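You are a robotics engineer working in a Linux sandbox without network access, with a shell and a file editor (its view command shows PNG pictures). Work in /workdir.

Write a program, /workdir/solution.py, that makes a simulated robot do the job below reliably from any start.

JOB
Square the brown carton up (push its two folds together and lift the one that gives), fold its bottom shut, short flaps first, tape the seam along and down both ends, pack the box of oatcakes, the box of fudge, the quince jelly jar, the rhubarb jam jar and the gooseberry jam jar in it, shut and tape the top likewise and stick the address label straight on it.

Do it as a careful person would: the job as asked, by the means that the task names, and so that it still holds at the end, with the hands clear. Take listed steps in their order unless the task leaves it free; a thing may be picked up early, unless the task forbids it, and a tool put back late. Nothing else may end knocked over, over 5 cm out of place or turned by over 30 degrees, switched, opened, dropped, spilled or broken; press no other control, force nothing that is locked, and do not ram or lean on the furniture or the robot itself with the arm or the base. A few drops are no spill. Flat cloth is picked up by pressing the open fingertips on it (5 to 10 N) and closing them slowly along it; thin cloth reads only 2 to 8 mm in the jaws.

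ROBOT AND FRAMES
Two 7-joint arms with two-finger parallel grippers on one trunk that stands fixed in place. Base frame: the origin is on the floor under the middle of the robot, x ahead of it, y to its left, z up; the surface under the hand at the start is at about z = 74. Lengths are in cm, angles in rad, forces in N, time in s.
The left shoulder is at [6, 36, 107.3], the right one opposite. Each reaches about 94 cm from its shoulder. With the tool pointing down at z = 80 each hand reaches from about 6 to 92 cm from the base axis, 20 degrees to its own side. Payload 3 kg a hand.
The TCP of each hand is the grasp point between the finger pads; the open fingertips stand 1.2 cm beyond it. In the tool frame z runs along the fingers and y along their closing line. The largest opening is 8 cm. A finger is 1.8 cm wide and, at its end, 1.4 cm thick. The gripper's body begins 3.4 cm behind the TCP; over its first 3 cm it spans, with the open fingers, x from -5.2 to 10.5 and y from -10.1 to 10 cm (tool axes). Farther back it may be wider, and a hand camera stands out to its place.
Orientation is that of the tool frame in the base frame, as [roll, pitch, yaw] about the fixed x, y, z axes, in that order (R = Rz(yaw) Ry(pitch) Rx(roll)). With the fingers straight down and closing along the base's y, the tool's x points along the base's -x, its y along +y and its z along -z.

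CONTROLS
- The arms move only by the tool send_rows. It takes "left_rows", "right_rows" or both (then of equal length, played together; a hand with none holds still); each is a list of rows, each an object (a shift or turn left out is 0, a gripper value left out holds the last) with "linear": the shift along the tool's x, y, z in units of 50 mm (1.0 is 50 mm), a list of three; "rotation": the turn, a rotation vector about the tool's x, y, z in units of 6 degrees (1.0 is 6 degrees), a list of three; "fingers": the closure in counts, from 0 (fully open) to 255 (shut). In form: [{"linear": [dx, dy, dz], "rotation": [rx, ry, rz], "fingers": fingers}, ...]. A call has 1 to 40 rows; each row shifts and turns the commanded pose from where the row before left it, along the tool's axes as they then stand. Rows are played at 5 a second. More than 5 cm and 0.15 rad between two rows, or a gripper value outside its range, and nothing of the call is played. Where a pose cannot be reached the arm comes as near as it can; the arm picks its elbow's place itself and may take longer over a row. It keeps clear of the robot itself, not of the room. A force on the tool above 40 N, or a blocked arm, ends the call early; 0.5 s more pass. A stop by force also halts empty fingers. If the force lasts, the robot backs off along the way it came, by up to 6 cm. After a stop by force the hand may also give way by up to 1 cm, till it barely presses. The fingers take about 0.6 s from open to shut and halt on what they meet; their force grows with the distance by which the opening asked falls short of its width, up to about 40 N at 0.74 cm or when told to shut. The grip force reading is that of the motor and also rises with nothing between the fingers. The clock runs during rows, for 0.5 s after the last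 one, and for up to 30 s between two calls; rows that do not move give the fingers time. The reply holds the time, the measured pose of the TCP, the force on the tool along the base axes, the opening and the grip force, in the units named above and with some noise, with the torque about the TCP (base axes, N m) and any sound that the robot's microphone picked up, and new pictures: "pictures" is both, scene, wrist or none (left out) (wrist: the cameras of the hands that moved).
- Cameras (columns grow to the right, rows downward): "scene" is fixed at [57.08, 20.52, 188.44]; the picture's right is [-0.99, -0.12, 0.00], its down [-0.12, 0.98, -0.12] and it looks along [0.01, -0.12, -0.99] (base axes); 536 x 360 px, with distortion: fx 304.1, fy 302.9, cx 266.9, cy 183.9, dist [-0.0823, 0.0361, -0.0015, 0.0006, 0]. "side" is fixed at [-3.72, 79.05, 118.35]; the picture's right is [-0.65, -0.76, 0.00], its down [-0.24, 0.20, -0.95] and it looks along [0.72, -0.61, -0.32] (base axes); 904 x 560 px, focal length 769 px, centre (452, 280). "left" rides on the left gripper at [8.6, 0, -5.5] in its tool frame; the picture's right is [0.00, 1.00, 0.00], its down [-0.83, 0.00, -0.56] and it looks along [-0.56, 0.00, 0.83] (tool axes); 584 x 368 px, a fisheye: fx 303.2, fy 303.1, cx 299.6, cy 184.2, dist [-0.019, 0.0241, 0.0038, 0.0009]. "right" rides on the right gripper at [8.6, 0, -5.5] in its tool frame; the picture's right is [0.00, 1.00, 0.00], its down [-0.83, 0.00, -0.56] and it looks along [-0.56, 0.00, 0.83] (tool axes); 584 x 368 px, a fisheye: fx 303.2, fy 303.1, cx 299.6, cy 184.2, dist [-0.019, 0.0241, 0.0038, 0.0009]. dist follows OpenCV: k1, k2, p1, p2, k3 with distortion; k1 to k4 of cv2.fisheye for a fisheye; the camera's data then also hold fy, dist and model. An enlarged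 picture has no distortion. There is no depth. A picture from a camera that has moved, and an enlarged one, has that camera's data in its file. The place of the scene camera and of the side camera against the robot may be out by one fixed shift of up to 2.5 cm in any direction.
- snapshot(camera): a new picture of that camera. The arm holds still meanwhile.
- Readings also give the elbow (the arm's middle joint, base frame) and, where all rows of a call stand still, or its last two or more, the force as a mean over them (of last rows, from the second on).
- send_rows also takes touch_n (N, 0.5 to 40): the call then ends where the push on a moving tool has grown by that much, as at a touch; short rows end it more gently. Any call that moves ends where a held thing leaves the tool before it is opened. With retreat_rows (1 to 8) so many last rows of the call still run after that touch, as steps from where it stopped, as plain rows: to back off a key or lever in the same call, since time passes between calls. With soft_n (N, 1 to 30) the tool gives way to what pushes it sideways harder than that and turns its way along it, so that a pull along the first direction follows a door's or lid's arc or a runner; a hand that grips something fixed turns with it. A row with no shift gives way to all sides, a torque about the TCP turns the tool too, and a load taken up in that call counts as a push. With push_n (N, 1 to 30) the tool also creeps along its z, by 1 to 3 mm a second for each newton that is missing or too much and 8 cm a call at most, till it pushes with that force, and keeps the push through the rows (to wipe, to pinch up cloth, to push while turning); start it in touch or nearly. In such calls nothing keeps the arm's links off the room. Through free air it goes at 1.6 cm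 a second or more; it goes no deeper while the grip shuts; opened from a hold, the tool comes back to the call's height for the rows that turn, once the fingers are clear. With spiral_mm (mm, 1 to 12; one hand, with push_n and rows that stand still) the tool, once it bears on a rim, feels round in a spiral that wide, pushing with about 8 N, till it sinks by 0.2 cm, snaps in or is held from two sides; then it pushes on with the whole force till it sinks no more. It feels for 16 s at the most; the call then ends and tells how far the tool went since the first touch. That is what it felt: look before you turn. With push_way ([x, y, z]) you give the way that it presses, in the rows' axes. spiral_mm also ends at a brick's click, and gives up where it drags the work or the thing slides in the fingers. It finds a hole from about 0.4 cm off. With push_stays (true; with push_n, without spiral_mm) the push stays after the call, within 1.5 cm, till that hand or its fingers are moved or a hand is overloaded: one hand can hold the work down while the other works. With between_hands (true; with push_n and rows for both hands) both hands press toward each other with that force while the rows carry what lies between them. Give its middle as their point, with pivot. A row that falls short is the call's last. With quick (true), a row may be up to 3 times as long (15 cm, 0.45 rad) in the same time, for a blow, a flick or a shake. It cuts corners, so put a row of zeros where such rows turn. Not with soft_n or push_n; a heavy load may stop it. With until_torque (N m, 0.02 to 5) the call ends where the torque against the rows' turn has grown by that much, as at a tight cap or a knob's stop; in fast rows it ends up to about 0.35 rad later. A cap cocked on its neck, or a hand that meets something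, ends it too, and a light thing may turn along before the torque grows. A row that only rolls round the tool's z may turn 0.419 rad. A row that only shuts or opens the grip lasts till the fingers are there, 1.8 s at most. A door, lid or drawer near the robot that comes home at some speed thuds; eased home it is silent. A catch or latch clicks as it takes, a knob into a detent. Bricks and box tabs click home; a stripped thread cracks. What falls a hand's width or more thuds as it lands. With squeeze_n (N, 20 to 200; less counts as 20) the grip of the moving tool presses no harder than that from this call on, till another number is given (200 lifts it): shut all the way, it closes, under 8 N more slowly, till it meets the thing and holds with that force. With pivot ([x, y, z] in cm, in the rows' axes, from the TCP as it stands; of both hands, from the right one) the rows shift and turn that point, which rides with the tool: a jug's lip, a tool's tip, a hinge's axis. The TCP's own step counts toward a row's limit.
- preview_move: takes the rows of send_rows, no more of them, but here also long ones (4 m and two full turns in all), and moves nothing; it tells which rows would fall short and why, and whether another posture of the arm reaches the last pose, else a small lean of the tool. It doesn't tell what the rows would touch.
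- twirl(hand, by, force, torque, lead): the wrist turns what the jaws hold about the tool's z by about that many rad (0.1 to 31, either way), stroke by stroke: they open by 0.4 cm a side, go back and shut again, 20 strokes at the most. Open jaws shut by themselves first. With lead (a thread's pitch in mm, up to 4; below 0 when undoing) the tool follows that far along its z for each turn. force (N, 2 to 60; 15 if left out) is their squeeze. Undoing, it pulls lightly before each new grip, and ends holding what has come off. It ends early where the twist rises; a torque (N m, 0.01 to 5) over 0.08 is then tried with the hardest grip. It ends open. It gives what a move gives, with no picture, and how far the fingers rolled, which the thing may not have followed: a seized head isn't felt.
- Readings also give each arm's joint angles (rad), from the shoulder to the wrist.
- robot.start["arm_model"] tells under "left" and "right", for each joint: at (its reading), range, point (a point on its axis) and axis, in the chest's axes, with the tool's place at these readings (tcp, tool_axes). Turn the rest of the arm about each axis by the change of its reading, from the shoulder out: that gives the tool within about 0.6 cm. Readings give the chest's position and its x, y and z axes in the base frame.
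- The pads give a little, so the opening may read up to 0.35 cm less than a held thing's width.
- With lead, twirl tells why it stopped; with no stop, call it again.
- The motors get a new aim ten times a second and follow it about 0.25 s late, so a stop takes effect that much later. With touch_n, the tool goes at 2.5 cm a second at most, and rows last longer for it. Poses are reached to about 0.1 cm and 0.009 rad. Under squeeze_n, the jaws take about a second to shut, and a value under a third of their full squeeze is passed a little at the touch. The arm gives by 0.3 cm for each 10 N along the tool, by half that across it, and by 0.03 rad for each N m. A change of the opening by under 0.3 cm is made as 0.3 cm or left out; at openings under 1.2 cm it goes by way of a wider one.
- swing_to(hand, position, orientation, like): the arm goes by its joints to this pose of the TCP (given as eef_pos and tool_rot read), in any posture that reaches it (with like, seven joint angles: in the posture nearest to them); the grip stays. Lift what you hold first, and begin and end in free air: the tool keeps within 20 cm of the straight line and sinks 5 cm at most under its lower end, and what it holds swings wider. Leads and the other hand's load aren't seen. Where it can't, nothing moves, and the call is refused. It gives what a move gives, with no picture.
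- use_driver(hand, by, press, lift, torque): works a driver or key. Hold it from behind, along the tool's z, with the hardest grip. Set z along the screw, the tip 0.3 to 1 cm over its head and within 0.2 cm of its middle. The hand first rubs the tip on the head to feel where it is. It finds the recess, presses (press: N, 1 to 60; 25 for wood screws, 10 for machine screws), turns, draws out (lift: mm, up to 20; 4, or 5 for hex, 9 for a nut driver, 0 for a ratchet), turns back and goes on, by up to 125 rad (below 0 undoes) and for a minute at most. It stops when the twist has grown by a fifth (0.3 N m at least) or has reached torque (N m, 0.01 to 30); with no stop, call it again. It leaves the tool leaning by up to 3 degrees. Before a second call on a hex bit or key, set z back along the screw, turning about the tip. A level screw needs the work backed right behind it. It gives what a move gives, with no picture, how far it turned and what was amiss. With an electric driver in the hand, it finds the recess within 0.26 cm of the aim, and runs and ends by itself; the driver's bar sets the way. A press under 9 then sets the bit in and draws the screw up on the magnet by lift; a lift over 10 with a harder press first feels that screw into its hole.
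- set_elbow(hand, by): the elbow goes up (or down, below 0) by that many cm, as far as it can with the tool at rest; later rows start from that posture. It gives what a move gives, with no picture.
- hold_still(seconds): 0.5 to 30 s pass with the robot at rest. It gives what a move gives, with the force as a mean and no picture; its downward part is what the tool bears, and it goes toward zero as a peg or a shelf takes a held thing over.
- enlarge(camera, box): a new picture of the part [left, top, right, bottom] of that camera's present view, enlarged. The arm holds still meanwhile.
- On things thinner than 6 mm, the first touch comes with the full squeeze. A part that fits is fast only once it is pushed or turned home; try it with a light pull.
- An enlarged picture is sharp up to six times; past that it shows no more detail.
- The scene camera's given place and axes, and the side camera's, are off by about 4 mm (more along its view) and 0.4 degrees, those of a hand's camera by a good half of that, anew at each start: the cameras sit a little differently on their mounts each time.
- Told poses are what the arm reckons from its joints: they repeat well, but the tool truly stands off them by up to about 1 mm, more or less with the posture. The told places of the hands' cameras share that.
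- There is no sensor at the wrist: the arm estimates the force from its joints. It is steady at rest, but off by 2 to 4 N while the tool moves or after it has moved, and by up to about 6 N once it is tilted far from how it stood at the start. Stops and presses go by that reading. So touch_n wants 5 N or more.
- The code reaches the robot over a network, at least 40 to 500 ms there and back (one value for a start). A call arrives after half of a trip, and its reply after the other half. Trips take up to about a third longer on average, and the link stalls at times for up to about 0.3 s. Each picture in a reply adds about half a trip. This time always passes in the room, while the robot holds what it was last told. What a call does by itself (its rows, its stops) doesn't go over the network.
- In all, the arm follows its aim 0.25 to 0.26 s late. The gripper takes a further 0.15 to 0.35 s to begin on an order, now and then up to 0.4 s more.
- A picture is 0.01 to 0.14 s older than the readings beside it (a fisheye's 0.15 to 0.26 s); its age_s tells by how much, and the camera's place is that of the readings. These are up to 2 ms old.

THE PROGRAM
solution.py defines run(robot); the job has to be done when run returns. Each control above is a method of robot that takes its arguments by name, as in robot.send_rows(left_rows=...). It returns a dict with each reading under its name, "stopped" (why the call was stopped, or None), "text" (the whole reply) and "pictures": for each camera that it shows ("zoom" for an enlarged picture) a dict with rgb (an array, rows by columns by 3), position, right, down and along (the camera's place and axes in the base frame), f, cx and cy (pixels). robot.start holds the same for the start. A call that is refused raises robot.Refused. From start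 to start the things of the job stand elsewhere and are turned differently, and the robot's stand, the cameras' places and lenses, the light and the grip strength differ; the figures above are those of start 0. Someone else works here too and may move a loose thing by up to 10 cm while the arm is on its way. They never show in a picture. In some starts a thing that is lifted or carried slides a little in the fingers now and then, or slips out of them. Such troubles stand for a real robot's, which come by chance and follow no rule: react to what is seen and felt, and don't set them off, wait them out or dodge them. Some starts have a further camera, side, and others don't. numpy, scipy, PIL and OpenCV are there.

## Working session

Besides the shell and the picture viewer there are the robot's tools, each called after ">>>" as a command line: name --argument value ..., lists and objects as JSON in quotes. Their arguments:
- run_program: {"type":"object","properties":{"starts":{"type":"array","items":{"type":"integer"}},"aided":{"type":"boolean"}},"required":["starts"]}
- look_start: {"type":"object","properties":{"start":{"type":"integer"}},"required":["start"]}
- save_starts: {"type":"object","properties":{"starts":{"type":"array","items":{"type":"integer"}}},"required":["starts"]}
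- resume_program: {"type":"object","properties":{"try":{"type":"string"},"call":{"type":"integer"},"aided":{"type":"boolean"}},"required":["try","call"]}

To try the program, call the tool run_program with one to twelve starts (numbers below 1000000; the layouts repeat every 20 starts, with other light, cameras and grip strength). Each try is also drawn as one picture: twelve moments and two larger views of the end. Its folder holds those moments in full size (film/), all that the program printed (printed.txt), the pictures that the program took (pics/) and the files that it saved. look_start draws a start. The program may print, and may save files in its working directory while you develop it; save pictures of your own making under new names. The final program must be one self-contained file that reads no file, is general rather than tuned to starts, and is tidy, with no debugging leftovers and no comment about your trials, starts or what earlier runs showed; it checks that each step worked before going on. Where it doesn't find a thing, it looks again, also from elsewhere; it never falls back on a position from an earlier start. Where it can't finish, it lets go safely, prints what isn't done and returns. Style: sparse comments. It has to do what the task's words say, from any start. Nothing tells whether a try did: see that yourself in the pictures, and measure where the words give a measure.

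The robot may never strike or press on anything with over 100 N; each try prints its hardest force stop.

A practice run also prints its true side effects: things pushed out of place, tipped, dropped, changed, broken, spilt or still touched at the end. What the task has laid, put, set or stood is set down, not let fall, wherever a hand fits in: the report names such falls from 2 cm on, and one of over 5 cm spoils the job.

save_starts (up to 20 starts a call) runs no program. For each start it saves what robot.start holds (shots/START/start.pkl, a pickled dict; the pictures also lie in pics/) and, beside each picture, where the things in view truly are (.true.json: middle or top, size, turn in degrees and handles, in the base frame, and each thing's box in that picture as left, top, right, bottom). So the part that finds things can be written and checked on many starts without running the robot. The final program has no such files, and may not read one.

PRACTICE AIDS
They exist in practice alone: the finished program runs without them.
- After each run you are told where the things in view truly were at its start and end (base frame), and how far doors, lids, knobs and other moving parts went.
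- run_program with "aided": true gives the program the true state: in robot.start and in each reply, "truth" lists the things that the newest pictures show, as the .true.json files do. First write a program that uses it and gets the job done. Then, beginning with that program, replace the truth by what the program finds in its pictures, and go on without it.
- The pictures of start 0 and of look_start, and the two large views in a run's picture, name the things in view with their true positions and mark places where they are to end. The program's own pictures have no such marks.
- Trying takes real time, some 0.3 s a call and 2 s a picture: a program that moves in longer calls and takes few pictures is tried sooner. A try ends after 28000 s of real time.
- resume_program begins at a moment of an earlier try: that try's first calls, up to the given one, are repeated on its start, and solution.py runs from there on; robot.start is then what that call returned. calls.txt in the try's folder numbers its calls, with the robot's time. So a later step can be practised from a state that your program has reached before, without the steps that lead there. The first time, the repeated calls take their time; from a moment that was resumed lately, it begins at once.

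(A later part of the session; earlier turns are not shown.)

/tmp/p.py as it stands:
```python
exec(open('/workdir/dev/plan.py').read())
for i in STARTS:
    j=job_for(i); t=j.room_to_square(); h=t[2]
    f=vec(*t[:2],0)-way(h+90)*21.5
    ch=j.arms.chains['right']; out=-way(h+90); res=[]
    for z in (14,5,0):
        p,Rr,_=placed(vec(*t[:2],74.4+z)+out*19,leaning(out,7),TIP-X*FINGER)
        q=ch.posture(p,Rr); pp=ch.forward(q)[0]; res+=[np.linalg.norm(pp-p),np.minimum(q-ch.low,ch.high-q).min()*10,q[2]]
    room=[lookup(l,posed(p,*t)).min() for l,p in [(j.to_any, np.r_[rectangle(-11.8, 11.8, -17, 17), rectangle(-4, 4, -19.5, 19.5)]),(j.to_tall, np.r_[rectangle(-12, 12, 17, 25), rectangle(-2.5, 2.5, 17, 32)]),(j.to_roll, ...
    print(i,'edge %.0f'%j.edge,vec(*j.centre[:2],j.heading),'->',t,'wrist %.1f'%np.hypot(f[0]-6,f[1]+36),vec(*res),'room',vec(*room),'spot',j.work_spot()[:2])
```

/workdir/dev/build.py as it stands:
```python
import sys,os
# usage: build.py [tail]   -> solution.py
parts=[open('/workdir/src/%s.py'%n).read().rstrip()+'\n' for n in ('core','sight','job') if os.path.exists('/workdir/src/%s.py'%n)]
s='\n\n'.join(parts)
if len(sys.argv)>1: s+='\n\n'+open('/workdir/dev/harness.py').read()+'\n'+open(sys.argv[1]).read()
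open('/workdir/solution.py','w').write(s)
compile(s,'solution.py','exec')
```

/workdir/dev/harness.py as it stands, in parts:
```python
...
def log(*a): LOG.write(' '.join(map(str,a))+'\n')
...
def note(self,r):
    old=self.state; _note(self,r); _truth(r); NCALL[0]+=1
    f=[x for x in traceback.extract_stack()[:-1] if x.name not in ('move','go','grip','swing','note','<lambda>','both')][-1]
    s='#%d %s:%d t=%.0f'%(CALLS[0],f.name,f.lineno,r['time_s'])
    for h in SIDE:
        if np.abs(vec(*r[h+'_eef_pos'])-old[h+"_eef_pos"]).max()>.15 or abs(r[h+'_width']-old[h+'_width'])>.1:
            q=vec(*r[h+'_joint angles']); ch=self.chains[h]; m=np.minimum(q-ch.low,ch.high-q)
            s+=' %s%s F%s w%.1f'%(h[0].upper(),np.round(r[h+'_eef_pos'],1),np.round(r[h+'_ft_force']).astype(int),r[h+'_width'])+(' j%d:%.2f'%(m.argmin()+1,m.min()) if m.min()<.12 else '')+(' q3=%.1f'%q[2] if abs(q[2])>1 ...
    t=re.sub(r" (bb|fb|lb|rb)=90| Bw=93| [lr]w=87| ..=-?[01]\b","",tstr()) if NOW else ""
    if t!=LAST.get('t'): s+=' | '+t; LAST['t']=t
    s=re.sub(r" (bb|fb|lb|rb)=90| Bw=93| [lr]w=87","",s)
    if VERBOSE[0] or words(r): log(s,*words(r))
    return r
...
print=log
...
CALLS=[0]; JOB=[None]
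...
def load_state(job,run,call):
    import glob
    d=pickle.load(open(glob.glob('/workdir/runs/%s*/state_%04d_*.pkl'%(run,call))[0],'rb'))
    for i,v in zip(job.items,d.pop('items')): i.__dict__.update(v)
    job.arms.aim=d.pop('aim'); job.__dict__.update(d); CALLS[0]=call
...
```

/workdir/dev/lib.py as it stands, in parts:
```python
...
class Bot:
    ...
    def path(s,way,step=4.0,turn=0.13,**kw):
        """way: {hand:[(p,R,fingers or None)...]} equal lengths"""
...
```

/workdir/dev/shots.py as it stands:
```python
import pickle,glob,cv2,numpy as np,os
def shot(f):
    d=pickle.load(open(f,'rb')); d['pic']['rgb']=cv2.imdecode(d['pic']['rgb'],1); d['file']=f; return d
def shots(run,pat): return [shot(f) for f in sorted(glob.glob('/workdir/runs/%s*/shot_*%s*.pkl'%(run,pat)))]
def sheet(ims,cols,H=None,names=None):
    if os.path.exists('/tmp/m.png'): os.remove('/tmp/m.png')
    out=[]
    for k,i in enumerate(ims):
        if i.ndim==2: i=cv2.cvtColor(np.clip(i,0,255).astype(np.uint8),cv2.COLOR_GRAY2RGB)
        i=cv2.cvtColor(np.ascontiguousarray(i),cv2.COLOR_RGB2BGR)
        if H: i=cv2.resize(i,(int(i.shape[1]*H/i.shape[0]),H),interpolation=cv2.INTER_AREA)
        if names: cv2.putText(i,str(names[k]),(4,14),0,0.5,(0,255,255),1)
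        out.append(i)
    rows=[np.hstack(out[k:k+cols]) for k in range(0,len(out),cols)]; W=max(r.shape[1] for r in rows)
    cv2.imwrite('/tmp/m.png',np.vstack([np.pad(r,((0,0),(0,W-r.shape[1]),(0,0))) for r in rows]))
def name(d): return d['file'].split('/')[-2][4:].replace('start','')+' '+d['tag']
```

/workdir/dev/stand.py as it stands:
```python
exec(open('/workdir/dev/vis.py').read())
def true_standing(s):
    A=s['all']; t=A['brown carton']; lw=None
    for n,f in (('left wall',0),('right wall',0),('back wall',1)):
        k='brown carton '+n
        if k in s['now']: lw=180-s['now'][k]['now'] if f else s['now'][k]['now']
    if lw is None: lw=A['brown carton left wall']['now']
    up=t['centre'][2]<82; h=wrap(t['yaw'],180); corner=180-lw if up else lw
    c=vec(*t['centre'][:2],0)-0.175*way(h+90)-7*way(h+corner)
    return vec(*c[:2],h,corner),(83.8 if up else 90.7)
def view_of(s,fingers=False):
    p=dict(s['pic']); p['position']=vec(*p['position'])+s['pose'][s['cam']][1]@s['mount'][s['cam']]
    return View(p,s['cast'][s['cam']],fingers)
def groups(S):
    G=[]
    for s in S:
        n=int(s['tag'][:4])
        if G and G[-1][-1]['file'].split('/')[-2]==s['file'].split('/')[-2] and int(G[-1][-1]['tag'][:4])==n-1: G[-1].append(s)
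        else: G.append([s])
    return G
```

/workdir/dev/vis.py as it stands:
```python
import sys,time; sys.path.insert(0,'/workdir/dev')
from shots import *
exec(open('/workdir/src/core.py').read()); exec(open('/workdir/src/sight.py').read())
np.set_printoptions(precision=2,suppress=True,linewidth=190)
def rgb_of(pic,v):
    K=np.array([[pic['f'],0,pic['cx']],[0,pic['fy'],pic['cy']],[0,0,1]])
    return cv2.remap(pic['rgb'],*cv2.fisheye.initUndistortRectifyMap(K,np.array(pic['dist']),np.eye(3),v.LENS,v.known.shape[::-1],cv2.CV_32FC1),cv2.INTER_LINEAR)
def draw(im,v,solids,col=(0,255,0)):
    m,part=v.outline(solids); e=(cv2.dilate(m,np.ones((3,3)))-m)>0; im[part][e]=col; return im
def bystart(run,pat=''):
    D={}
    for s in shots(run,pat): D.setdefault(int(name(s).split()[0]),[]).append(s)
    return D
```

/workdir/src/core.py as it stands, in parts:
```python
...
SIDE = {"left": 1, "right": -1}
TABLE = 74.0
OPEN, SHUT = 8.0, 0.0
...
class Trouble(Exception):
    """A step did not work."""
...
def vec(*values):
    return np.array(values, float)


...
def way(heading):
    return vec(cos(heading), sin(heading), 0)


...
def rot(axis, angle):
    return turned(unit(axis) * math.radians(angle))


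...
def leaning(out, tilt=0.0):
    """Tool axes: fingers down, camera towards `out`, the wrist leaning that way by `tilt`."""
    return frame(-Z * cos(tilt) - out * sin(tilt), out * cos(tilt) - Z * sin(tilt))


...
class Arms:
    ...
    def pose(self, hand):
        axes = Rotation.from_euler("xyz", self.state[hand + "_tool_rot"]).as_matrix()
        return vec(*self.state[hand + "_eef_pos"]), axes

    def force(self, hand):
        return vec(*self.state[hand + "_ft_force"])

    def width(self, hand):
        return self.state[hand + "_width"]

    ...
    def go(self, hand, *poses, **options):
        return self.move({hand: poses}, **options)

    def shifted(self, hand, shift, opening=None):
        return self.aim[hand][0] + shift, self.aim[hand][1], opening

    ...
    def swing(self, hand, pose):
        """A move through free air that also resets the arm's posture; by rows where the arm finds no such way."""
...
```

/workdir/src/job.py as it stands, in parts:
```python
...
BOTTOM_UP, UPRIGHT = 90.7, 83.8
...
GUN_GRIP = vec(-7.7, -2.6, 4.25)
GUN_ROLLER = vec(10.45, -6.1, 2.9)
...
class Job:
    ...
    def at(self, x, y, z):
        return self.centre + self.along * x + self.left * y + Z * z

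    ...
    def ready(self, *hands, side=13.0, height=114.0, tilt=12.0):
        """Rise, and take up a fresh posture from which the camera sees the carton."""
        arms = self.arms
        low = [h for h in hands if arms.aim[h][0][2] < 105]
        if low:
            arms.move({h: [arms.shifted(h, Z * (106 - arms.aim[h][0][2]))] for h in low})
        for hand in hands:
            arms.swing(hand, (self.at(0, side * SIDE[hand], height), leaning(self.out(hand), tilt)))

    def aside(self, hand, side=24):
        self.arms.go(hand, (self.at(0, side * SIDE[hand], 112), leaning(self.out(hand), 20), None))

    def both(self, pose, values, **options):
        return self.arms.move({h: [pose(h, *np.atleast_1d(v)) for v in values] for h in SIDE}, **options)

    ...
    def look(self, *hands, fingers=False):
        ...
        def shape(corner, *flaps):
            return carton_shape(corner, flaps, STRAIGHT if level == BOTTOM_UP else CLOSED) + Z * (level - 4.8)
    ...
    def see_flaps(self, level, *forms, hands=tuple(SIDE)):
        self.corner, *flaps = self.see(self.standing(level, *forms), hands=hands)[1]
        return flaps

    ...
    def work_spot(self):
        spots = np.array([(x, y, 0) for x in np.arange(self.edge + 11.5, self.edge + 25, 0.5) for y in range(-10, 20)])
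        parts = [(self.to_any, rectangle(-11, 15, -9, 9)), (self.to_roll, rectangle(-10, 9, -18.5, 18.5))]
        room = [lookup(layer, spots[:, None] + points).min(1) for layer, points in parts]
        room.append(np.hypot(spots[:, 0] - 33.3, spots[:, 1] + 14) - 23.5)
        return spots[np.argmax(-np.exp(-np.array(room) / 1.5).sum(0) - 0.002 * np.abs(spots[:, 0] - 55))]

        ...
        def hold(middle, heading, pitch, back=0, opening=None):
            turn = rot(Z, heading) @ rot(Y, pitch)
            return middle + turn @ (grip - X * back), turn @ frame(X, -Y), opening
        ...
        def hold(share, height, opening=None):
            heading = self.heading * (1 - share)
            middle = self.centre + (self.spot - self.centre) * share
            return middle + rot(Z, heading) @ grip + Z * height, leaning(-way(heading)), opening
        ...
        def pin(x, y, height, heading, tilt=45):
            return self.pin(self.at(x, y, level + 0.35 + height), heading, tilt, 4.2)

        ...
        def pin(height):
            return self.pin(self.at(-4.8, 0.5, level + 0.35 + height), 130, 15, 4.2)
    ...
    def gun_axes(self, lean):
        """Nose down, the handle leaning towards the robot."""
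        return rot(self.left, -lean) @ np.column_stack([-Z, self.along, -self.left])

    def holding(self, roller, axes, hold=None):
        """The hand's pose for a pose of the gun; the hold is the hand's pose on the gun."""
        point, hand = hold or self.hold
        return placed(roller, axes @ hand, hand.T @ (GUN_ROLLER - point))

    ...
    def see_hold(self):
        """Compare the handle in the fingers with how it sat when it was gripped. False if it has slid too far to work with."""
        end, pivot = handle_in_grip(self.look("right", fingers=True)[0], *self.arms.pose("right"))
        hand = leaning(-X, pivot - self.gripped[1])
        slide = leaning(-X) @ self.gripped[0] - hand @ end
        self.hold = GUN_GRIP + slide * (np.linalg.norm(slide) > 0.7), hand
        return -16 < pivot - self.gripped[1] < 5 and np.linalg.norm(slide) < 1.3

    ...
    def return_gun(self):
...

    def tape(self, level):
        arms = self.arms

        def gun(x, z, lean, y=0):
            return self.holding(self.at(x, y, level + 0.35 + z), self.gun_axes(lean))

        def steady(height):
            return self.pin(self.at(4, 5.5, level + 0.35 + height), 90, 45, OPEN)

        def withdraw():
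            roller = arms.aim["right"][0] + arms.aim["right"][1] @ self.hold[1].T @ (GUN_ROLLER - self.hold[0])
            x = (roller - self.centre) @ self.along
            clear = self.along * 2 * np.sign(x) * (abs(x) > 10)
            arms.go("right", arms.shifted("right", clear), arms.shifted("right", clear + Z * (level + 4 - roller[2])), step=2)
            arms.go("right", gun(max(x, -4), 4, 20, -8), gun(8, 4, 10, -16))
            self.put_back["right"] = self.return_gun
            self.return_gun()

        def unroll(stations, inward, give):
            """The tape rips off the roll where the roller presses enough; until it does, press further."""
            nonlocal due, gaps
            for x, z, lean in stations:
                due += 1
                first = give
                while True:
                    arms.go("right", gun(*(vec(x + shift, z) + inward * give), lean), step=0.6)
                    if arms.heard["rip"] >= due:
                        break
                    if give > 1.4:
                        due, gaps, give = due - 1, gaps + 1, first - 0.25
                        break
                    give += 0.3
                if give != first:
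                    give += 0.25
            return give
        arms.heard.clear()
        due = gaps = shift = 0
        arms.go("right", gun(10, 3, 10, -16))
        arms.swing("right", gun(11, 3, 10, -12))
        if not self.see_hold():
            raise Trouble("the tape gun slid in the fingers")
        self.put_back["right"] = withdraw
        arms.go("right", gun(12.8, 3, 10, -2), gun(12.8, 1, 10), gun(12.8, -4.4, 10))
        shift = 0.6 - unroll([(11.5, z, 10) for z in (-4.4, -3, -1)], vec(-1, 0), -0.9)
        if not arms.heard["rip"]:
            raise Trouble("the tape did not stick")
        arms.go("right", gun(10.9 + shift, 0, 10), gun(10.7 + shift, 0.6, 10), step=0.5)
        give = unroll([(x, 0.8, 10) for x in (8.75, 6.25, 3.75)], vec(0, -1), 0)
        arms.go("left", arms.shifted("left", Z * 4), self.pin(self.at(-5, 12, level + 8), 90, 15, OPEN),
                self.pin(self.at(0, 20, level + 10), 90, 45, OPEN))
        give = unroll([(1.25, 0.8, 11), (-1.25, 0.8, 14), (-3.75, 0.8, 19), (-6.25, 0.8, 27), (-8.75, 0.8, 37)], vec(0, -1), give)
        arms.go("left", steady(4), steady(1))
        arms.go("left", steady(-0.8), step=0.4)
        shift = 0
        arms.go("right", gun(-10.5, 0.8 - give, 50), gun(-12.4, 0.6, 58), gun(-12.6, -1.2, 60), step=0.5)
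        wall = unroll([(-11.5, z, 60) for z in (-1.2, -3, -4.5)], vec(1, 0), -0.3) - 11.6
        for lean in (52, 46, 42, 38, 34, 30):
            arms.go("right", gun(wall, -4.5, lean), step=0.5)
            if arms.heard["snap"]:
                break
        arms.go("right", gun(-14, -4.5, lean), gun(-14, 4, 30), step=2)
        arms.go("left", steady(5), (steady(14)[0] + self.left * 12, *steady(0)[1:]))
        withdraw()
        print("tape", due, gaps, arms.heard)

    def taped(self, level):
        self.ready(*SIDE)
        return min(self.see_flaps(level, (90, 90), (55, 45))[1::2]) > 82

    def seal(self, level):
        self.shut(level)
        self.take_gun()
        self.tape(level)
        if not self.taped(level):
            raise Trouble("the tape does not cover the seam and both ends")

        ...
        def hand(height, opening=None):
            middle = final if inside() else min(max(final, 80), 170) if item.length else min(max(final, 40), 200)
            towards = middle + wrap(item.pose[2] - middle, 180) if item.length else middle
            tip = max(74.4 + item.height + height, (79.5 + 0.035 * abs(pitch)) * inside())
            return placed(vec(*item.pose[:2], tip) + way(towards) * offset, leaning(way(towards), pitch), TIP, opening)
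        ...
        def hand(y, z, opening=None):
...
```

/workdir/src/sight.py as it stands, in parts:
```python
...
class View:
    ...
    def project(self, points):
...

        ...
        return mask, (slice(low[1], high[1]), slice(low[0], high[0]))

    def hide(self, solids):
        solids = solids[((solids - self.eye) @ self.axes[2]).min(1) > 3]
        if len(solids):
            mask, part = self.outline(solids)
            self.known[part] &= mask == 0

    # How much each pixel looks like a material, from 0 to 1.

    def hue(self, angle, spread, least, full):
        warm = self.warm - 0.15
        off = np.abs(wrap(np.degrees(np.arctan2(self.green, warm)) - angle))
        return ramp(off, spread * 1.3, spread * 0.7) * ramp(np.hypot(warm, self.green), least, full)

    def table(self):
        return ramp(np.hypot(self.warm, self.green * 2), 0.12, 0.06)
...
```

>>> resume_program --try "runs/065_start34" --call 198 --aided true

```text
start 34: the program ran to its end; ended at 330 s after 16 calls; force stops 0; side effects: none; picture: runs/066_start34/film.png
truly, at the start (base frame, cm): brown carton middle [45.4, 5.7, 74.2], turned -90.0 degrees; box of oatcakes middle [45.3, 44.0, 77.4], turned -11.0 degrees; brown carton inside top [41.2, 5.7, 81.3], turned -90.0 degrees; box of fudge middle [50.5, 34.0, 77.1], turned -11.0 degrees; quince jelly jar middle [39.2, 25.3, 77.5], turned -11.0 degrees; rhubarb jam jar middle [48.2, 24.6, 77.5], turned -11.0 degrees; gooseberry jam jar middle [40.9, 34.2, 77.5], turned -11.0 degrees; address label middle [48.9, -44.3, 81.5], turned -90.0 degrees; preserves tray middle [45.4, 33.8, 74.5], turned -11.0 degrees; brown carton back wall middle [45.5, -8.3, 75.1], turned to 178.0 degrees (shut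 90.0, open 0.0); brown carton back top flap middle [53.8, -8.3, 75.1], turned to 0.0 degrees (shut 90.0, open 0.0); brown carton back bottom flap middle [37.1, -8.3, 75.1], turned to 0.0 degrees (shut 90.0, open 0.0); brown carton right bottom flap middle [37.5, -11.3, 74.4], turned to -0.0 degrees (shut 90.0, open 0.0); brown carton front top flap middle [53.8, 5.7, 74.2], turned to 0.0 degrees (shut 90.0, open 0.0); brown carton left wall middle [45.5, 8.7, 74.8], turned to 2.0 degrees (shut 90.0, open 0.0); brown carton left top flap middle [53.4, 8.7, 74.8], turned to 0.0 degrees (shut 90.0, open 0.0)
truly, at the end (base frame, cm): brown carton middle [50.9, 12.9, 85.9], turned 175.0 degrees; box of oatcakes middle [45.3, 44.0, 77.4], turned -11.0 degrees; brown carton inside top [50.3, 5.8, 90.1], turned 175.0 degrees; box of fudge middle [50.5, 34.0, 77.1], turned -11.0 degrees; quince jelly jar middle [39.2, 25.3, 77.5], turned -11.0 degrees; rhubarb jam jar middle [48.2, 24.6, 77.5], turned -11.0 degrees; gooseberry jam jar middle [40.9, 34.2, 77.5], turned -11.0 degrees; address label middle [48.9, -44.3, 81.5], turned -90.0 degrees; brown carton back bottom flap middle [49.3, 2.2, 90.7], turned to 90.2 degrees (shut 90.0, open 0.0); brown carton right bottom flap middle [43.3, 6.2, 90.3], turned to 89.9 degrees (shut 90.0, open 0.0); brown carton left bottom flap middle [56.6, 5.4, 90.3], turned to 89.9 degrees (shut 90.0, open 0.0); brown carton front bottom flap middle [50.6, 9.4, 90.7], turned to 90.3 degrees (shut 90.0, open 0.0); brown carton back wall middle [49.0, -1.3, 85.9], turned to 92.8 degrees (shut 90.0, open 0.0); brown carton right wall middle [39.8, 6.7, 85.9], turned to 87.2 degrees (shut 90.0, open 0.0); brown carton left wall middle [60.1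, 4.9, 85.9], turned to 87.2 degrees (shut 90.0, open 0.0); brown carton back top flap middle [49.0, -1.2, 77.5], turned to 1.4 degrees (shut 90.0, open 0.0)
truly, parts that move: brown carton back wall turns from 90 (shut) to 0 (open) degrees: 178 at the start, 92.7 to 178 on the way, 92.8 at the end; brown carton back top flap turns from 90 (shut) to 0 (open) degrees: 0 at the start, -0.1 to 4.6 on the way, 1.4 at the end; brown carton back bottom flap turns from 90 (shut) to 0 (open) degrees: 0 at the start, -1.5 to 90.3 on the way, 90.2 at the end; brown carton right bottom flap turns from 90 (shut) to 0 (open) degrees: -0 at the start, -0.1 to 103.4 on the way, 89.9 at the end; brown carton front top flap turns from 90 (shut) to 0 (open) degrees: 0 at the start, -0.8 to 2.9 on the way, 1.6 at the end; brown carton left wall turns from 90 (shut) to 0 (open) degrees: 2 at the start, 2 to 87.3 on the way, 87.2 at the end; brown carton left top flap turns from 90 (shut) to 0 (open) degrees: 0 at the start, 0 to 0.2 on the way, 0.2 at the end; brown carton front bottom flap turns from 90 (shut) to 0 (open) degrees: 0 at the start, -1.5 to 90.3 on the way, 90.3 at the end
```

```bash
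cd /workdir; grep -E "FAILED|stopped" runs/066*/log.txt | cut -c1-200; cat > /tmp/v.py <<'E'
exec(open('/workdir/dev/stand.py').read())
S=shots('066','ends'); sheet([s['pic']['rgb'] for s in S],2,None,[name(s) for s in S])
E
python3 /tmp/v.py
```

```text
(no output)
```

View /tmp/m.png

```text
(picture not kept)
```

```bash
cd /workdir
grep -n "swing_to\|snapshot" runs/065_start34/calls.txt | tail -12 | tr '\n' ';'; awk '$1>=160 && $1<=172' runs/065_start34/calls.txt | tr '\n' ';'; grep -n "^F -10.1 0.8" runs/065_start34/log.txt; grep -c "^F" runs/065_start34/log.txt;  grep -n -m1 "^F" runs/065_start34/log.txt
```

```text
111:111 204.4 s snapshot;194:194 291.0 s snapshot;200:200 305.6 s swing_to;201:201 308.2 s swing_to;202:202 308.3 s snapshot;203:203 308.5 s snapshot;204:204 312.9 s swing_to;205:205 313.0 s snapshot;207:207 317.8 s swing_to;208:208 320.4 s swing_to;209:209 320.5 s snapshot;211:211 324.1 s swing_to;160 251.8 s send_rows;161 253.0 s send_rows;162 254.2 s send_rows;163 255.4 s send_rows;164 256.8 s send_rows;165 258.2 s send_rows;166 260.1 s send_rows;167 261.8 s send_rows;168 263.5 s send_rows;169 264.9 s send_rows;170 266.3 s send_rows;171 267.3 s send_rows;172 268.1 s send_rows;101:F -10.1 0.8 47 | -10.1 0.9 | F 4 2 
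75
37:F 12.4 -4.4 10 | 12.3 -4.4 | F 3 -3 
```

```bash
cd /workdir; cat > /tmp/lib_t.py <<'E'
def tools(job,level):
    arms=job.arms; self=job
    def gun(x,z,lean,y=0): return self.holding(self.at(x,y,level+0.35+z),self.gun_axes(lean))
    def to(x,z,lean,y=0,step=.6):
        n=arms.heard['rip']; s=arms.heard['snap']; arms.go('right',gun(x,z,lean,y),step=step)
        p,R=arms.pose('right'); r=rot(Z,-self.heading)@(p+R@self.hold[1].T@(GUN_ROLLER-self.hold[0])-self.at(0,0,level+.35))
        c=NOW.get('brown carton',{}).get('centre',[0])[0]
        log('F %.1f %.1f %d | %.1f %.1f | F %.0f %.0f w%.2f c%.1f %s%s'%(x,z,lean,r[0],r[2],*(rot(Z,-self.heading)@arms.force('right'))[::2],arms.width('right'),c,'R'*(arms.heard['rip']-n),'S'*(arms.heard['snap']-s)))
        return arms.heard['rip']>n
    return gun,to
def ends(job,level):
    arms=job.arms
    job.aside('right',27)
    arms.swing('left',(job.at(-14,0,level+12),leaning(-job.along,10))); arms.go('left',(job.at(-14,0,level+3),leaning(-job.along,10),OPEN)); job.look('left',fingers=True); job.ready('left',side=22)
    arms.swing('right',(job.at(9,0,level+14),leaning(job.along,0))); arms.go('right',(job.at(9,0,level+4),leaning(job.along,0),OPEN)); job.look('right',fingers=True); job.ready('right')
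E
cat /tmp/lib_t.py > /tmp/t.py; cat >> /tmp/t.py <<'E'
def trial(robot):
    job=JOB[0]=Job(robot); load_state(job,'065_start34',108); arms=job.arms; arms.aim={h:job.arms.pose(h) for h in SIDE}; self=job; level=BOTTOM_UP
    job.hold=GUN_GRIP,leaning(-X,-2.7); gun,to=tools(job,level); CALLS[0]=165
    def steady(height): return self.pin(self.at(5.5,0.5,level+0.35+height),90,10,OPEN)
    arms.go("left", steady(6), steady(1)); arms.go("left", steady(-0.7), step=0.4); VERBOSE[0]=False
    to(-11.4,.7,54); to(-12.4,.6,58); to(-12.6,-1.2,60)
    for x in np.arange(-11.8,-9.9,.3): to(x,-1.2,60)
    for z in np.arange(-1.6,-5.7,-.4): to(-10.2,z,60)
    for lean in (64,68,72): to(-10.2,-5,lean)
    for z in (-4,-3,-2,-1): to(-10.2,z,72)
    for lean in (64,56,52,48,44,40,36,32,28):
        to(-10.4,-4.8,lean)
        if arms.heard['snap']: break
    arms.go("right", gun(-14, -4.5, lean), gun(-14, 4, 30), step=2)
    arms.go("left", steady(5), (steady(14)[0] + self.left * 22, *steady(0)[1:]))
    arms.go("right", gun(-4, 4, 20, -8), gun(8, 4, 10, -16)); self.return_gun(); log('heard',arms.heard)
    job.ready(*SIDE); job.see_flaps(BOTTOM_UP,(90,90)); ends(job,BOTTOM_UP)
E
python3 dev/build.py /tmp/t.py; cat > dev/f.sh <<'E'
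#!/bin/bash
grep -hE "^F |^heard|FAILED|RETRY|^#.*stopped" /workdir/runs/$1*/log.txt | sed 's/^F //' | cut -c1-150 | awk '{printf "%-54s%s",$0,(NR%3?"":"\n")}'
cd /workdir/dev; python3 -c "
from shots import *
S=shots('$1','ends'); S and sheet([s['pic']['rgb'][:300,100:500] for s in S],4,None,[name(s) for s in S])"
E
chmod +x dev/f.sh
```

```text
(no output)
```

>>> resume_program --try "runs/065_start34" --call 165 --aided true

```text
start 34: the program ran to its end; ended at 344 s after 61 calls; force stops 0; side effects: none; picture: runs/067_start34/film.png
truly, at the start (base frame, cm): brown carton middle [45.4, 5.7, 74.2], turned -90.0 degrees; box of oatcakes middle [45.3, 44.0, 77.4], turned -11.0 degrees; brown carton inside top [41.2, 5.7, 81.3], turned -90.0 degrees; box of fudge middle [50.5, 34.0, 77.1], turned -11.0 degrees; quince jelly jar middle [39.2, 25.3, 77.5], turned -11.0 degrees; rhubarb jam jar middle [48.2, 24.6, 77.5], turned -11.0 degrees; gooseberry jam jar middle [40.9, 34.2, 77.5], turned -11.0 degrees; address label middle [48.9, -44.3, 81.5], turned -90.0 degrees; preserves tray middle [45.4, 33.8, 74.5], turned -11.0 degrees; brown carton back wall middle [45.5, -8.3, 75.1], turned to 178.0 degrees (shut 90.0, open 0.0); brown carton back top flap middle [53.8, -8.3, 75.1], turned to 0.0 degrees (shut 90.0, open 0.0); brown carton back bottom flap middle [37.1, -8.3, 75.1], turned to 0.0 degrees (shut 90.0, open 0.0); brown carton right bottom flap middle [37.5, -11.3, 74.4], turned to -0.0 degrees (shut 90.0, open 0.0); brown carton front top flap middle [53.8, 5.7, 74.2], turned to 0.0 degrees (shut 90.0, open 0.0); brown carton left wall middle [45.5, 8.7, 74.8], turned to 2.0 degrees (shut 90.0, open 0.0); brown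 carton left top flap middle [53.4, 8.7, 74.8], turned to 0.0 degrees (shut 90.0, open 0.0)
truly, at the end (base frame, cm): brown carton middle [50.9, 12.9, 85.9], turned 175.0 degrees; box of oatcakes middle [45.3, 44.0, 77.4], turned -11.0 degrees; brown carton inside top [50.3, 5.8, 90.1], turned 175.0 degrees; box of fudge middle [50.5, 34.0, 77.1], turned -11.0 degrees; quince jelly jar middle [39.2, 25.3, 77.5], turned -11.0 degrees; rhubarb jam jar middle [48.2, 24.6, 77.5], turned -11.0 degrees; gooseberry jam jar middle [40.9, 34.2, 77.5], turned -11.0 degrees; address label middle [48.9, -44.3, 81.5], turned -90.0 degrees; brown carton back bottom flap middle [49.3, 2.2, 90.7], turned to 90.2 degrees (shut 90.0, open 0.0); brown carton right bottom flap middle [43.3, 6.2, 90.3], turned to 90.0 degrees (shut 90.0, open 0.0); brown carton left bottom flap middle [56.6, 5.4, 90.3], turned to 90.0 degrees (shut 90.0, open 0.0); brown carton front bottom flap middle [50.6, 9.4, 90.7], turned to 90.3 degrees (shut 90.0, open 0.0); brown carton back wall middle [49.0, -1.3, 85.9], turned to 92.8 degrees (shut 90.0, open 0.0); brown carton right wall middle [39.8, 6.7, 85.9], turned to 87.2 degrees (shut 90.0, open 0.0); brown carton left wall middle [60.1, 4.9, 85.9], turned to 87.2 degrees (shut 90.0, open 0.0); brown carton back top flap middle [49.0, -1.2, 77.5], turned to 1.8 degrees (shut 90.0, open 0.0)
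truly, parts that move: brown carton back wall turns from 90 (shut) to 0 (open) degrees: 178 at the start, 92.7 to 178 on the way, 92.8 at the end; brown carton back top flap turns from 90 (shut) to 0 (open) degrees: 0 at the start, -0.1 to 4.6 on the way, 1.8 at the end; brown carton back bottom flap turns from 90 (shut) to 0 (open) degrees: 0 at the start, -1.5 to 90.3 on the way, 90.2 at the end; brown carton right bottom flap turns from 90 (shut) to 0 (open) degrees: -0 at the start, -0.1 to 103.4 on the way, 90 at the end; brown carton front top flap turns from 90 (shut) to 0 (open) degrees: 0 at the start, -0.8 to 2.9 on the way, 1.5 at the end; brown carton left wall turns from 90 (shut) to 0 (open) degrees: 2 at the start, 2 to 87.3 on the way, 87.2 at the end; brown carton left top flap turns from 90 (shut) to 0 (open) degrees: 0 at the start, 0 to 0.2 on the way, 0.2 at the end; brown carton front bottom flap turns from 90 (shut) to 0 (open) degrees: 0 at the start, -1.5 to 90.3 on the way, 90.3 at the end
```

```bash
cd /workdir; dev/f.sh 067
```

```text
-11.4 0.7 54 | -11.6 0.5 | F 4 -2 w2.18 c50.8         -12.4 0.6 58 | -12.5 0.5 | F 3 -2 w2.18 c50.8         -12.6 -1.2 60 | -12.8 -1.4 | F 2 -1 w2.18 c50.8       
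-11.8 -1.2 60 | -11.9 -1.4 | F 1 -2 w2.18 c50.8       -11.5 -1.2 60 | -11.7 -1.4 | F 0 -3 w2.18 c50.8       -11.2 -1.2 60 | -11.5 -1.5 | F -1 -2 w2.18 c50.9      
-10.9 -1.2 60 | -11.4 -1.6 | F -3 -2 w2.21 c50.9      -10.6 -1.2 60 | -11.1 -1.6 | F -3 -2 w2.26 c50.9      -10.3 -1.2 60 | -10.7 -1.6 | F -4 -2 w2.32 c50.9      
-10.0 -1.2 60 | -10.5 -1.6 | F -3 -2 w2.35 c50.9      -10.2 -1.6 60 | -10.4 -1.8 | F 1 -2 w2.35 c50.9       -10.2 -2.0 60 | -10.5 -2.3 | F 1 -1 w2.35 c50.9       
-10.2 -2.4 60 | -10.4 -2.7 | F 2 -1 w2.35 c50.9       -10.2 -2.8 60 | -10.4 -3.1 | F 0 -1 w2.35 c50.9       -10.2 -3.2 60 | -10.5 -3.5 | F 1 -2 w2.35 c50.9       
-10.2 -3.6 60 | -10.4 -3.9 | F 0 -2 w2.35 c50.9       -10.2 -4.0 60 | -10.5 -4.3 | F 2 -2 w2.35 c50.9       -10.2 -4.4 60 | -10.5 -4.7 | F 0 -2 w2.35 c50.9       
-10.2 -4.8 60 | -10.5 -5.0 | F 2 -2 w2.35 c50.9       -10.2 -5.2 60 | -10.5 -5.4 | F 0 -2 w2.35 c50.9       -10.2 -5.6 60 | -10.4 -5.8 | F 1 -2 w2.35 c50.9       
-10.2 -5.0 64 | -10.5 -5.3 | F 1 -2 w2.36 c50.9       -10.2 -5.0 68 | -10.5 -5.3 | F 0 -2 w2.38 c50.9       -10.2 -5.0 72 | -10.5 -5.4 | F -0 -2 w2.38 c50.9      
-10.2 -4.0 72 | -10.5 -4.3 | F -0 -4 w2.38 c50.9      -10.2 -3.0 72 | -10.5 -3.3 | F 0 -5 w2.38 c50.9       -10.2 -2.0 72 | -10.6 -2.5 | F -0 -4 w2.38 c50.9      
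-10.2 -1.0 72 | -10.5 -1.4 | F -0 -3 w2.38 c50.9      -10.4 -4.8 64 | -10.4 -4.9 | F 2 -1 w2.38 c50.9 R     -10.4 -4.8 56 | -10.5 -4.9 | F 2 -3 w2.38 c50.9       
-10.4 -4.8 52 | -10.5 -4.9 | F 2 -4 w2.38 c50.9       -10.4 -4.8 48 | -10.4 -4.9 | F 2 -4 w2.38 c50.9       -10.4 -4.8 44 | -10.4 -5.0 | F 2 -3 w2.38 c50.9       
-10.4 -4.8 40 | -10.5 -5.0 | F 1 -5 w2.35 c50.9       -10.4 -4.8 36 | -10.8 -5.0 | F -3 -2 w2.34 c50.9 S    #208 return_gun:1091 t=313 R[ 43.3 -30.8  78.3] F[0 0 0] w2.2 stopped in row 6 (right hand): the force on the tool changed by as much as was asked; th
heard Counter({'rip': 1, 'snap': 1})                  
```

View /tmp/m.png

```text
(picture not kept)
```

```bash
cd /workdir
cp /tmp/lib_t.py dev/lib_t.py; ls shots/*/pics/000_side.png | cut -d/ -f2 | tr '\n' ' '; echo; python3 - <<'E'
import glob,cv2
for d in sorted(glob.glob('/workdir/runs/05[4-9]*')+glob.glob('/workdir/runs/06[0-4]*')):
    im=cv2.imread(sorted(glob.glob(d+'/film/*'))[0]); import os,re
    g=re.findall(r'grip ([0-9.]+)',open(d+'/log.txt').read())
    print(os.path.basename(d),cv2.imread(d+'/film.png').shape[:2],[os.path.basename(x) for x in glob.glob(d+'/pics/000_side.png')],g[:1],end=' | ')
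E
```

```text
0 1 10 11 12 13 14 15 16 17 18 19 2 3 4 5 6 7 8 9 
054_start20 (1000, 1280) ['000_side.png'] [] | 054_start21 (1000, 1280) ['000_side.png'] [] | 054_start22 (1000, 1280) ['000_side.png'] [] | 054_start23 (1000, 1280) ['000_side.png'] [] | 054_start24 (1000, 1280) ['000_side.png'] [] | 054_start27 (1000, 1280) ['000_side.png'] [] | 054_start31 (1000, 1280) ['000_side.png'] [] | 054_start33 (1000, 1280) ['000_side.png'] [] | 054_start34 (1000, 1280) ['000_side.png'] [] | 054_start35 (1000, 1280) ['000_side.png'] [] | 054_start38 (1000, 1280) ['000_side.png'] [] | 054_start39 (1000, 1280) ['000_side.png'] [] | 055_start20 (1000, 1280) ['000_side.png'] [] | 055_start22 (1000, 1280) ['000_side.png'] [] | 055_start23 (1000, 1280) ['000_side.png'] [] | 056_start20 (1000, 1280) [] [] | 057_start20 (1000, 1280) [] [] | 057_start21 (1000, 1280) [] [] | 057_start23 (1000, 1280) [] [] | 057_start24 (1000, 1280) [] [] | 057_start30 (1000, 1280) [] [] | 057_start35 (1000, 1280) [] [] | 058_start20 (1000, 1280) ['000_side.png'] [] | 058_start21 (1000, 1280) ['000_side.png'] [] | 058_start23 (1000, 1280) ['000_side.png'] [] | 058_start30 (1000, 1280) ['000_side.png'] [] | 058_start35 (1000, 1280) ['000_side.png'] [] | 059_start30 (1000, 1280) [] [] | 060_start10 (1000, 1280) ['000_side.png'] [] | 060_start15 (1000, 1280) ['000_side.png'] [] | 060_start20 (1000, 1280) ['000_side.png'] [] | 060_start30 (1000, 1280) ['000_side.png'] [] | 061_start30 (1000, 1280) [] [] | 062_start30 (1000, 1280) [] [] | 063_start23 (1000, 1280) ['000_side.png'] ['38.3'] | 063_start30 (1000, 1280) ['000_side.png'] ['23.1'] | 063_start34 (1000, 1280) ['000_side.png'] [] | 064_start30 (1000, 1280) ['000_side.png'] ['22.9'] | 064_start34 (1000, 1280) ['000_side.png'] ['22.8'] | 064_start39 (1000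, 1280) ['000_side.png'] ['42.6'] | 
```

```bash
cd /workdir; python3 - <<'E'
s=open('src/job.py').read()
a=s.index("    def tape(self, level):"); b=s.index("    def seal(self, level):")
s=s[:a]+'''    def tape(self, level):
        """Up the far end, along the seam and down the near end, where the blade cuts."""
        arms = self.arms
        gripped = arms.width("right")

        def gun(x, z, lean, y=0):
            return self.holding(self.at(x, y, level + 0.35 + z), self.gun_axes(lean))

        def near_end(z, give):
            # Pressing here prises the fingers apart, which lowers the roller.
            return gun(give - 11.5, z + 8.5 * max(arms.width("right") - gripped, 0), 72)

        def steady(height):
            return self.pin(self.at(5.5, 0.5, level + 0.35 + height), 90, 10, OPEN)

        def press(pose, give, most):
            """The tape rips off the roll where the roller presses enough; until it does, press further."""
            heard, first = arms.heard["rip"], give
            while give <= most:
                arms.go("right", pose(give), step=0.6)
                if arms.heard["rip"] > heard:
                    return give + 0.15 * (give > first)
                give += 0.25
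            return max(first, most - 0.5)

        def withdraw():
            roller = arms.aim["right"][0] + arms.aim["right"][1] @ self.hold[1].T @ (GUN_ROLLER - self.hold[0])
            x = (roller - self.centre) @ self.along
            for shift in (self.along * 1.5 * np.sign(x) * (abs(x) > 10), Z * (level + 4 - roller[2])):
                with suppress(Trouble):
                    arms.go("right", arms.shifted("right", shift), step=2)
            arms.go("right", gun(max(x, -4), 4, 20, -8), gun(8, 4, 10, -16))
            self.put_back["right"] = self.return_gun
            self.return_gun()

        arms.go("right", gun(10, 3, 10, -16))
        arms.swing("right", gun(11, 3, 10, -12))
        if not self.see_hold():
            raise Trouble("the tape gun slid in the fingers")
        self.put_back["right"] = withdraw
        arms.go("right", gun(12.8, 3, 10, -2), gun(12.8, 1, 10), gun(12.8, -4.4, 10))
        wall = 11.4 - press(lambda give: gun(11.5 - give, -4.4, 10), -0.6, 2.2)
        arms.go("right", gun(wall - 0.2, -1, 10), gun(wall - 0.2, 0, 10), gun(wall - 0.4, 0.7, 10), step=0.5)
        depth = 0
        for x, lean in ((7.2, 10), (4.9, 10), (2.6, 10), (0.3, 12), (-2, 15), (-4.3, 20), (-6.6, 27), (-9.2, 35)):
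            depth = press(lambda give: gun(x, 0.8 - give - 0.006 * (lean - 10), lean), depth, 0.5)
            if x == 2.6:
                arms.go("left", arms.shifted("left", Z * 4), self.pin(self.at(-5, 12, level + 8), 90, 15, OPEN),
                        self.pin(self.at(0, 20, level + 10), 90, 45, OPEN))
        arms.go("right", gun(-10.5, 0.6 - depth, 45), gun(-12.4, 0.6, 58), gun(-12.6, -1.1, 72), step=0.7)
        arms.go("left", steady(7), steady(1))
        arms.go("left", steady(-0.7), step=0.4)
        depth = press(lambda give: near_end(-1.1, give), -0.25, 1.3)
        arms.go("right", near_end(-2.7, depth + 0.05), step=0.6)
        depth = press(lambda give: near_end(-4.2, give), depth + 0.1, depth + 0.7)
        cuts = arms.heard["snap"]
        for lean in (56, 46, 41, 36, 32, 28):
            arms.go("right", gun(depth - 11.5 + 0.02 * (56 - lean), -4.2, lean), step=0.6)
            if arms.heard["snap"] > cuts:
                break
        arms.go("right", gun(-13.5, -4.2, lean), gun(-13.5, 4, 30), step=2)
        arms.go("left", steady(5), (steady(14)[0] + self.left * 22, *steady(0)[1:]))
        withdraw()

    def bare_seam(self, level):
        """How many of the spots along the seam and down both ends show no tape."""
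        self.ready(*SIDE)
        if min(self.see_flaps(level, (90, 90), (55, 45))[1::2]) < 80:
            raise Trouble("the tape does not hold the flaps")

        def past_end(hand, height):
            x, y, heading, tilt = (-13, 3, 160, 10) if hand == "left" else (9, -3, -20, 0)
            return self.at(x, y, level + height), leaning(way(self.heading + heading), tilt), OPEN
        views = self.look(*SIDE)
        self.both(past_end, [16, 6])
        left, right = self.look(*SIDE, fingers=True)
        self.both(past_end, [18])
        spots = [([left], -10.35, z) for z in (-1.3, -2.8, -4.2)] + [([right], 10.35, z) for z in (-1.3, -2.8, -4.2)]
        spots += [(views + [left, right], x, 0) for x in np.linspace(-9.1, 9.1, 12)]
        seen = [max(view.stripe(self.at(x, 0, level + 0.35 + z), self.left) for view in among) for among, x, z in spots]
        print("tape", np.round(seen, 2))
        return sum(contrast < 0.15 for contrast in seen)

'''+s[b:]
s=s.replace("        if not self.taped(level):\n","        if self.bare_seam(level):\n")
s=s.replace("""        arms = self.arms
        arms.go(hand, arms.shifted(hand, Z * (TABLE + 2""","""        arms = self.arms
        arms.go(hand, arms.shifted(hand, X * max(self.edge + 8 - arms.aim[hand][0][0], 0)), step=2)
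        arms.go(hand, arms.shifted(hand, Z * (TABLE + 2""")
s=s.replace("""        room.append(np.hypot(spots[:, 0] - 33.3, spots[:, 1] + 14) - 23.5)
""","""        room += [np.hypot(spots[:, 0] - 33.3, spots[:, 1] + 14) - 23.5, spots[:, 0] - 44]
""")
open('src/job.py','w').write(s)
s=open('src/sight.py').read()
s=s.replace('''    # How much each pixel looks''','''    def stripe(self, point, across):
        """How much warmer the colour is about the point than beside the width of the tape."""
        offsets = vec(-1.5, -1, -0.5, 0.5, 1, 1.5, -5, -4.4, -3.8, 3.8, 4.4, 5)
        at = self.project(point + across * offsets[:, None]).astype(np.float32)
        warm = cv2.remap(np.where(self.known, self.warm, np.nan), at[None, :, 0], at[None, :, 1], cv2.INTER_NEAREST, borderValue=np.nan)[0]
        return np.nan_to_num(np.median(warm[:6]) - np.median(warm[6:]))

    # How much each pixel looks''')
open('src/sight.py','w').write(s)
E
cat > /tmp/t.py <<'E'
def trial(robot):
    job=JOB[0]=Job(robot); load_state(job,'065_start34',108); job.put_back['right']=job.return_gun
    job.tape(BOTTOM_UP); log('bare',job.bare_seam(BOTTOM_UP))
E
python3 dev/build.py /tmp/t.py; python3 /tmp/p.py | sed 's/.*spot//' | tr '\n' ' '; cat > dev/tape.sh <<'E'
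#!/bin/bash
grep -hE "^#[0-9]+ (press|tape|withdraw)|^tape|^bare|FAILED|RETRY" /workdir/runs/$1*/log.txt | sed -E 's/^#[0-9]+ //; s/:[0-9]+ t=[0-9]+//; s/ \| .*[0-9] heard/ heard/; s/ \| .*//; s/ +/ /g; s/heard://' | cut -c1-150 | awk '{printf "%-58s%s",$0,(NR%3?"":"\n")}'
E
chmod +x dev/tape.sh; sed -i "s/' F%s w%.1f'/' F%s w%.2f'/; s/F%s w%.1f/F%s w%.2f/" dev/harness.py; python3 dev/build.py /tmp/t.py
```

```text
 [55.  5.]  [48.  9.]  [54.  9.]  [59.  4.]  [58.5 18. ]  [54.5  7. ]  [49.  9.]  [55.5  5. ]  [48.5  7. ]  [52.  7.]  [59. -8.]  [49.5  8. ] 
```

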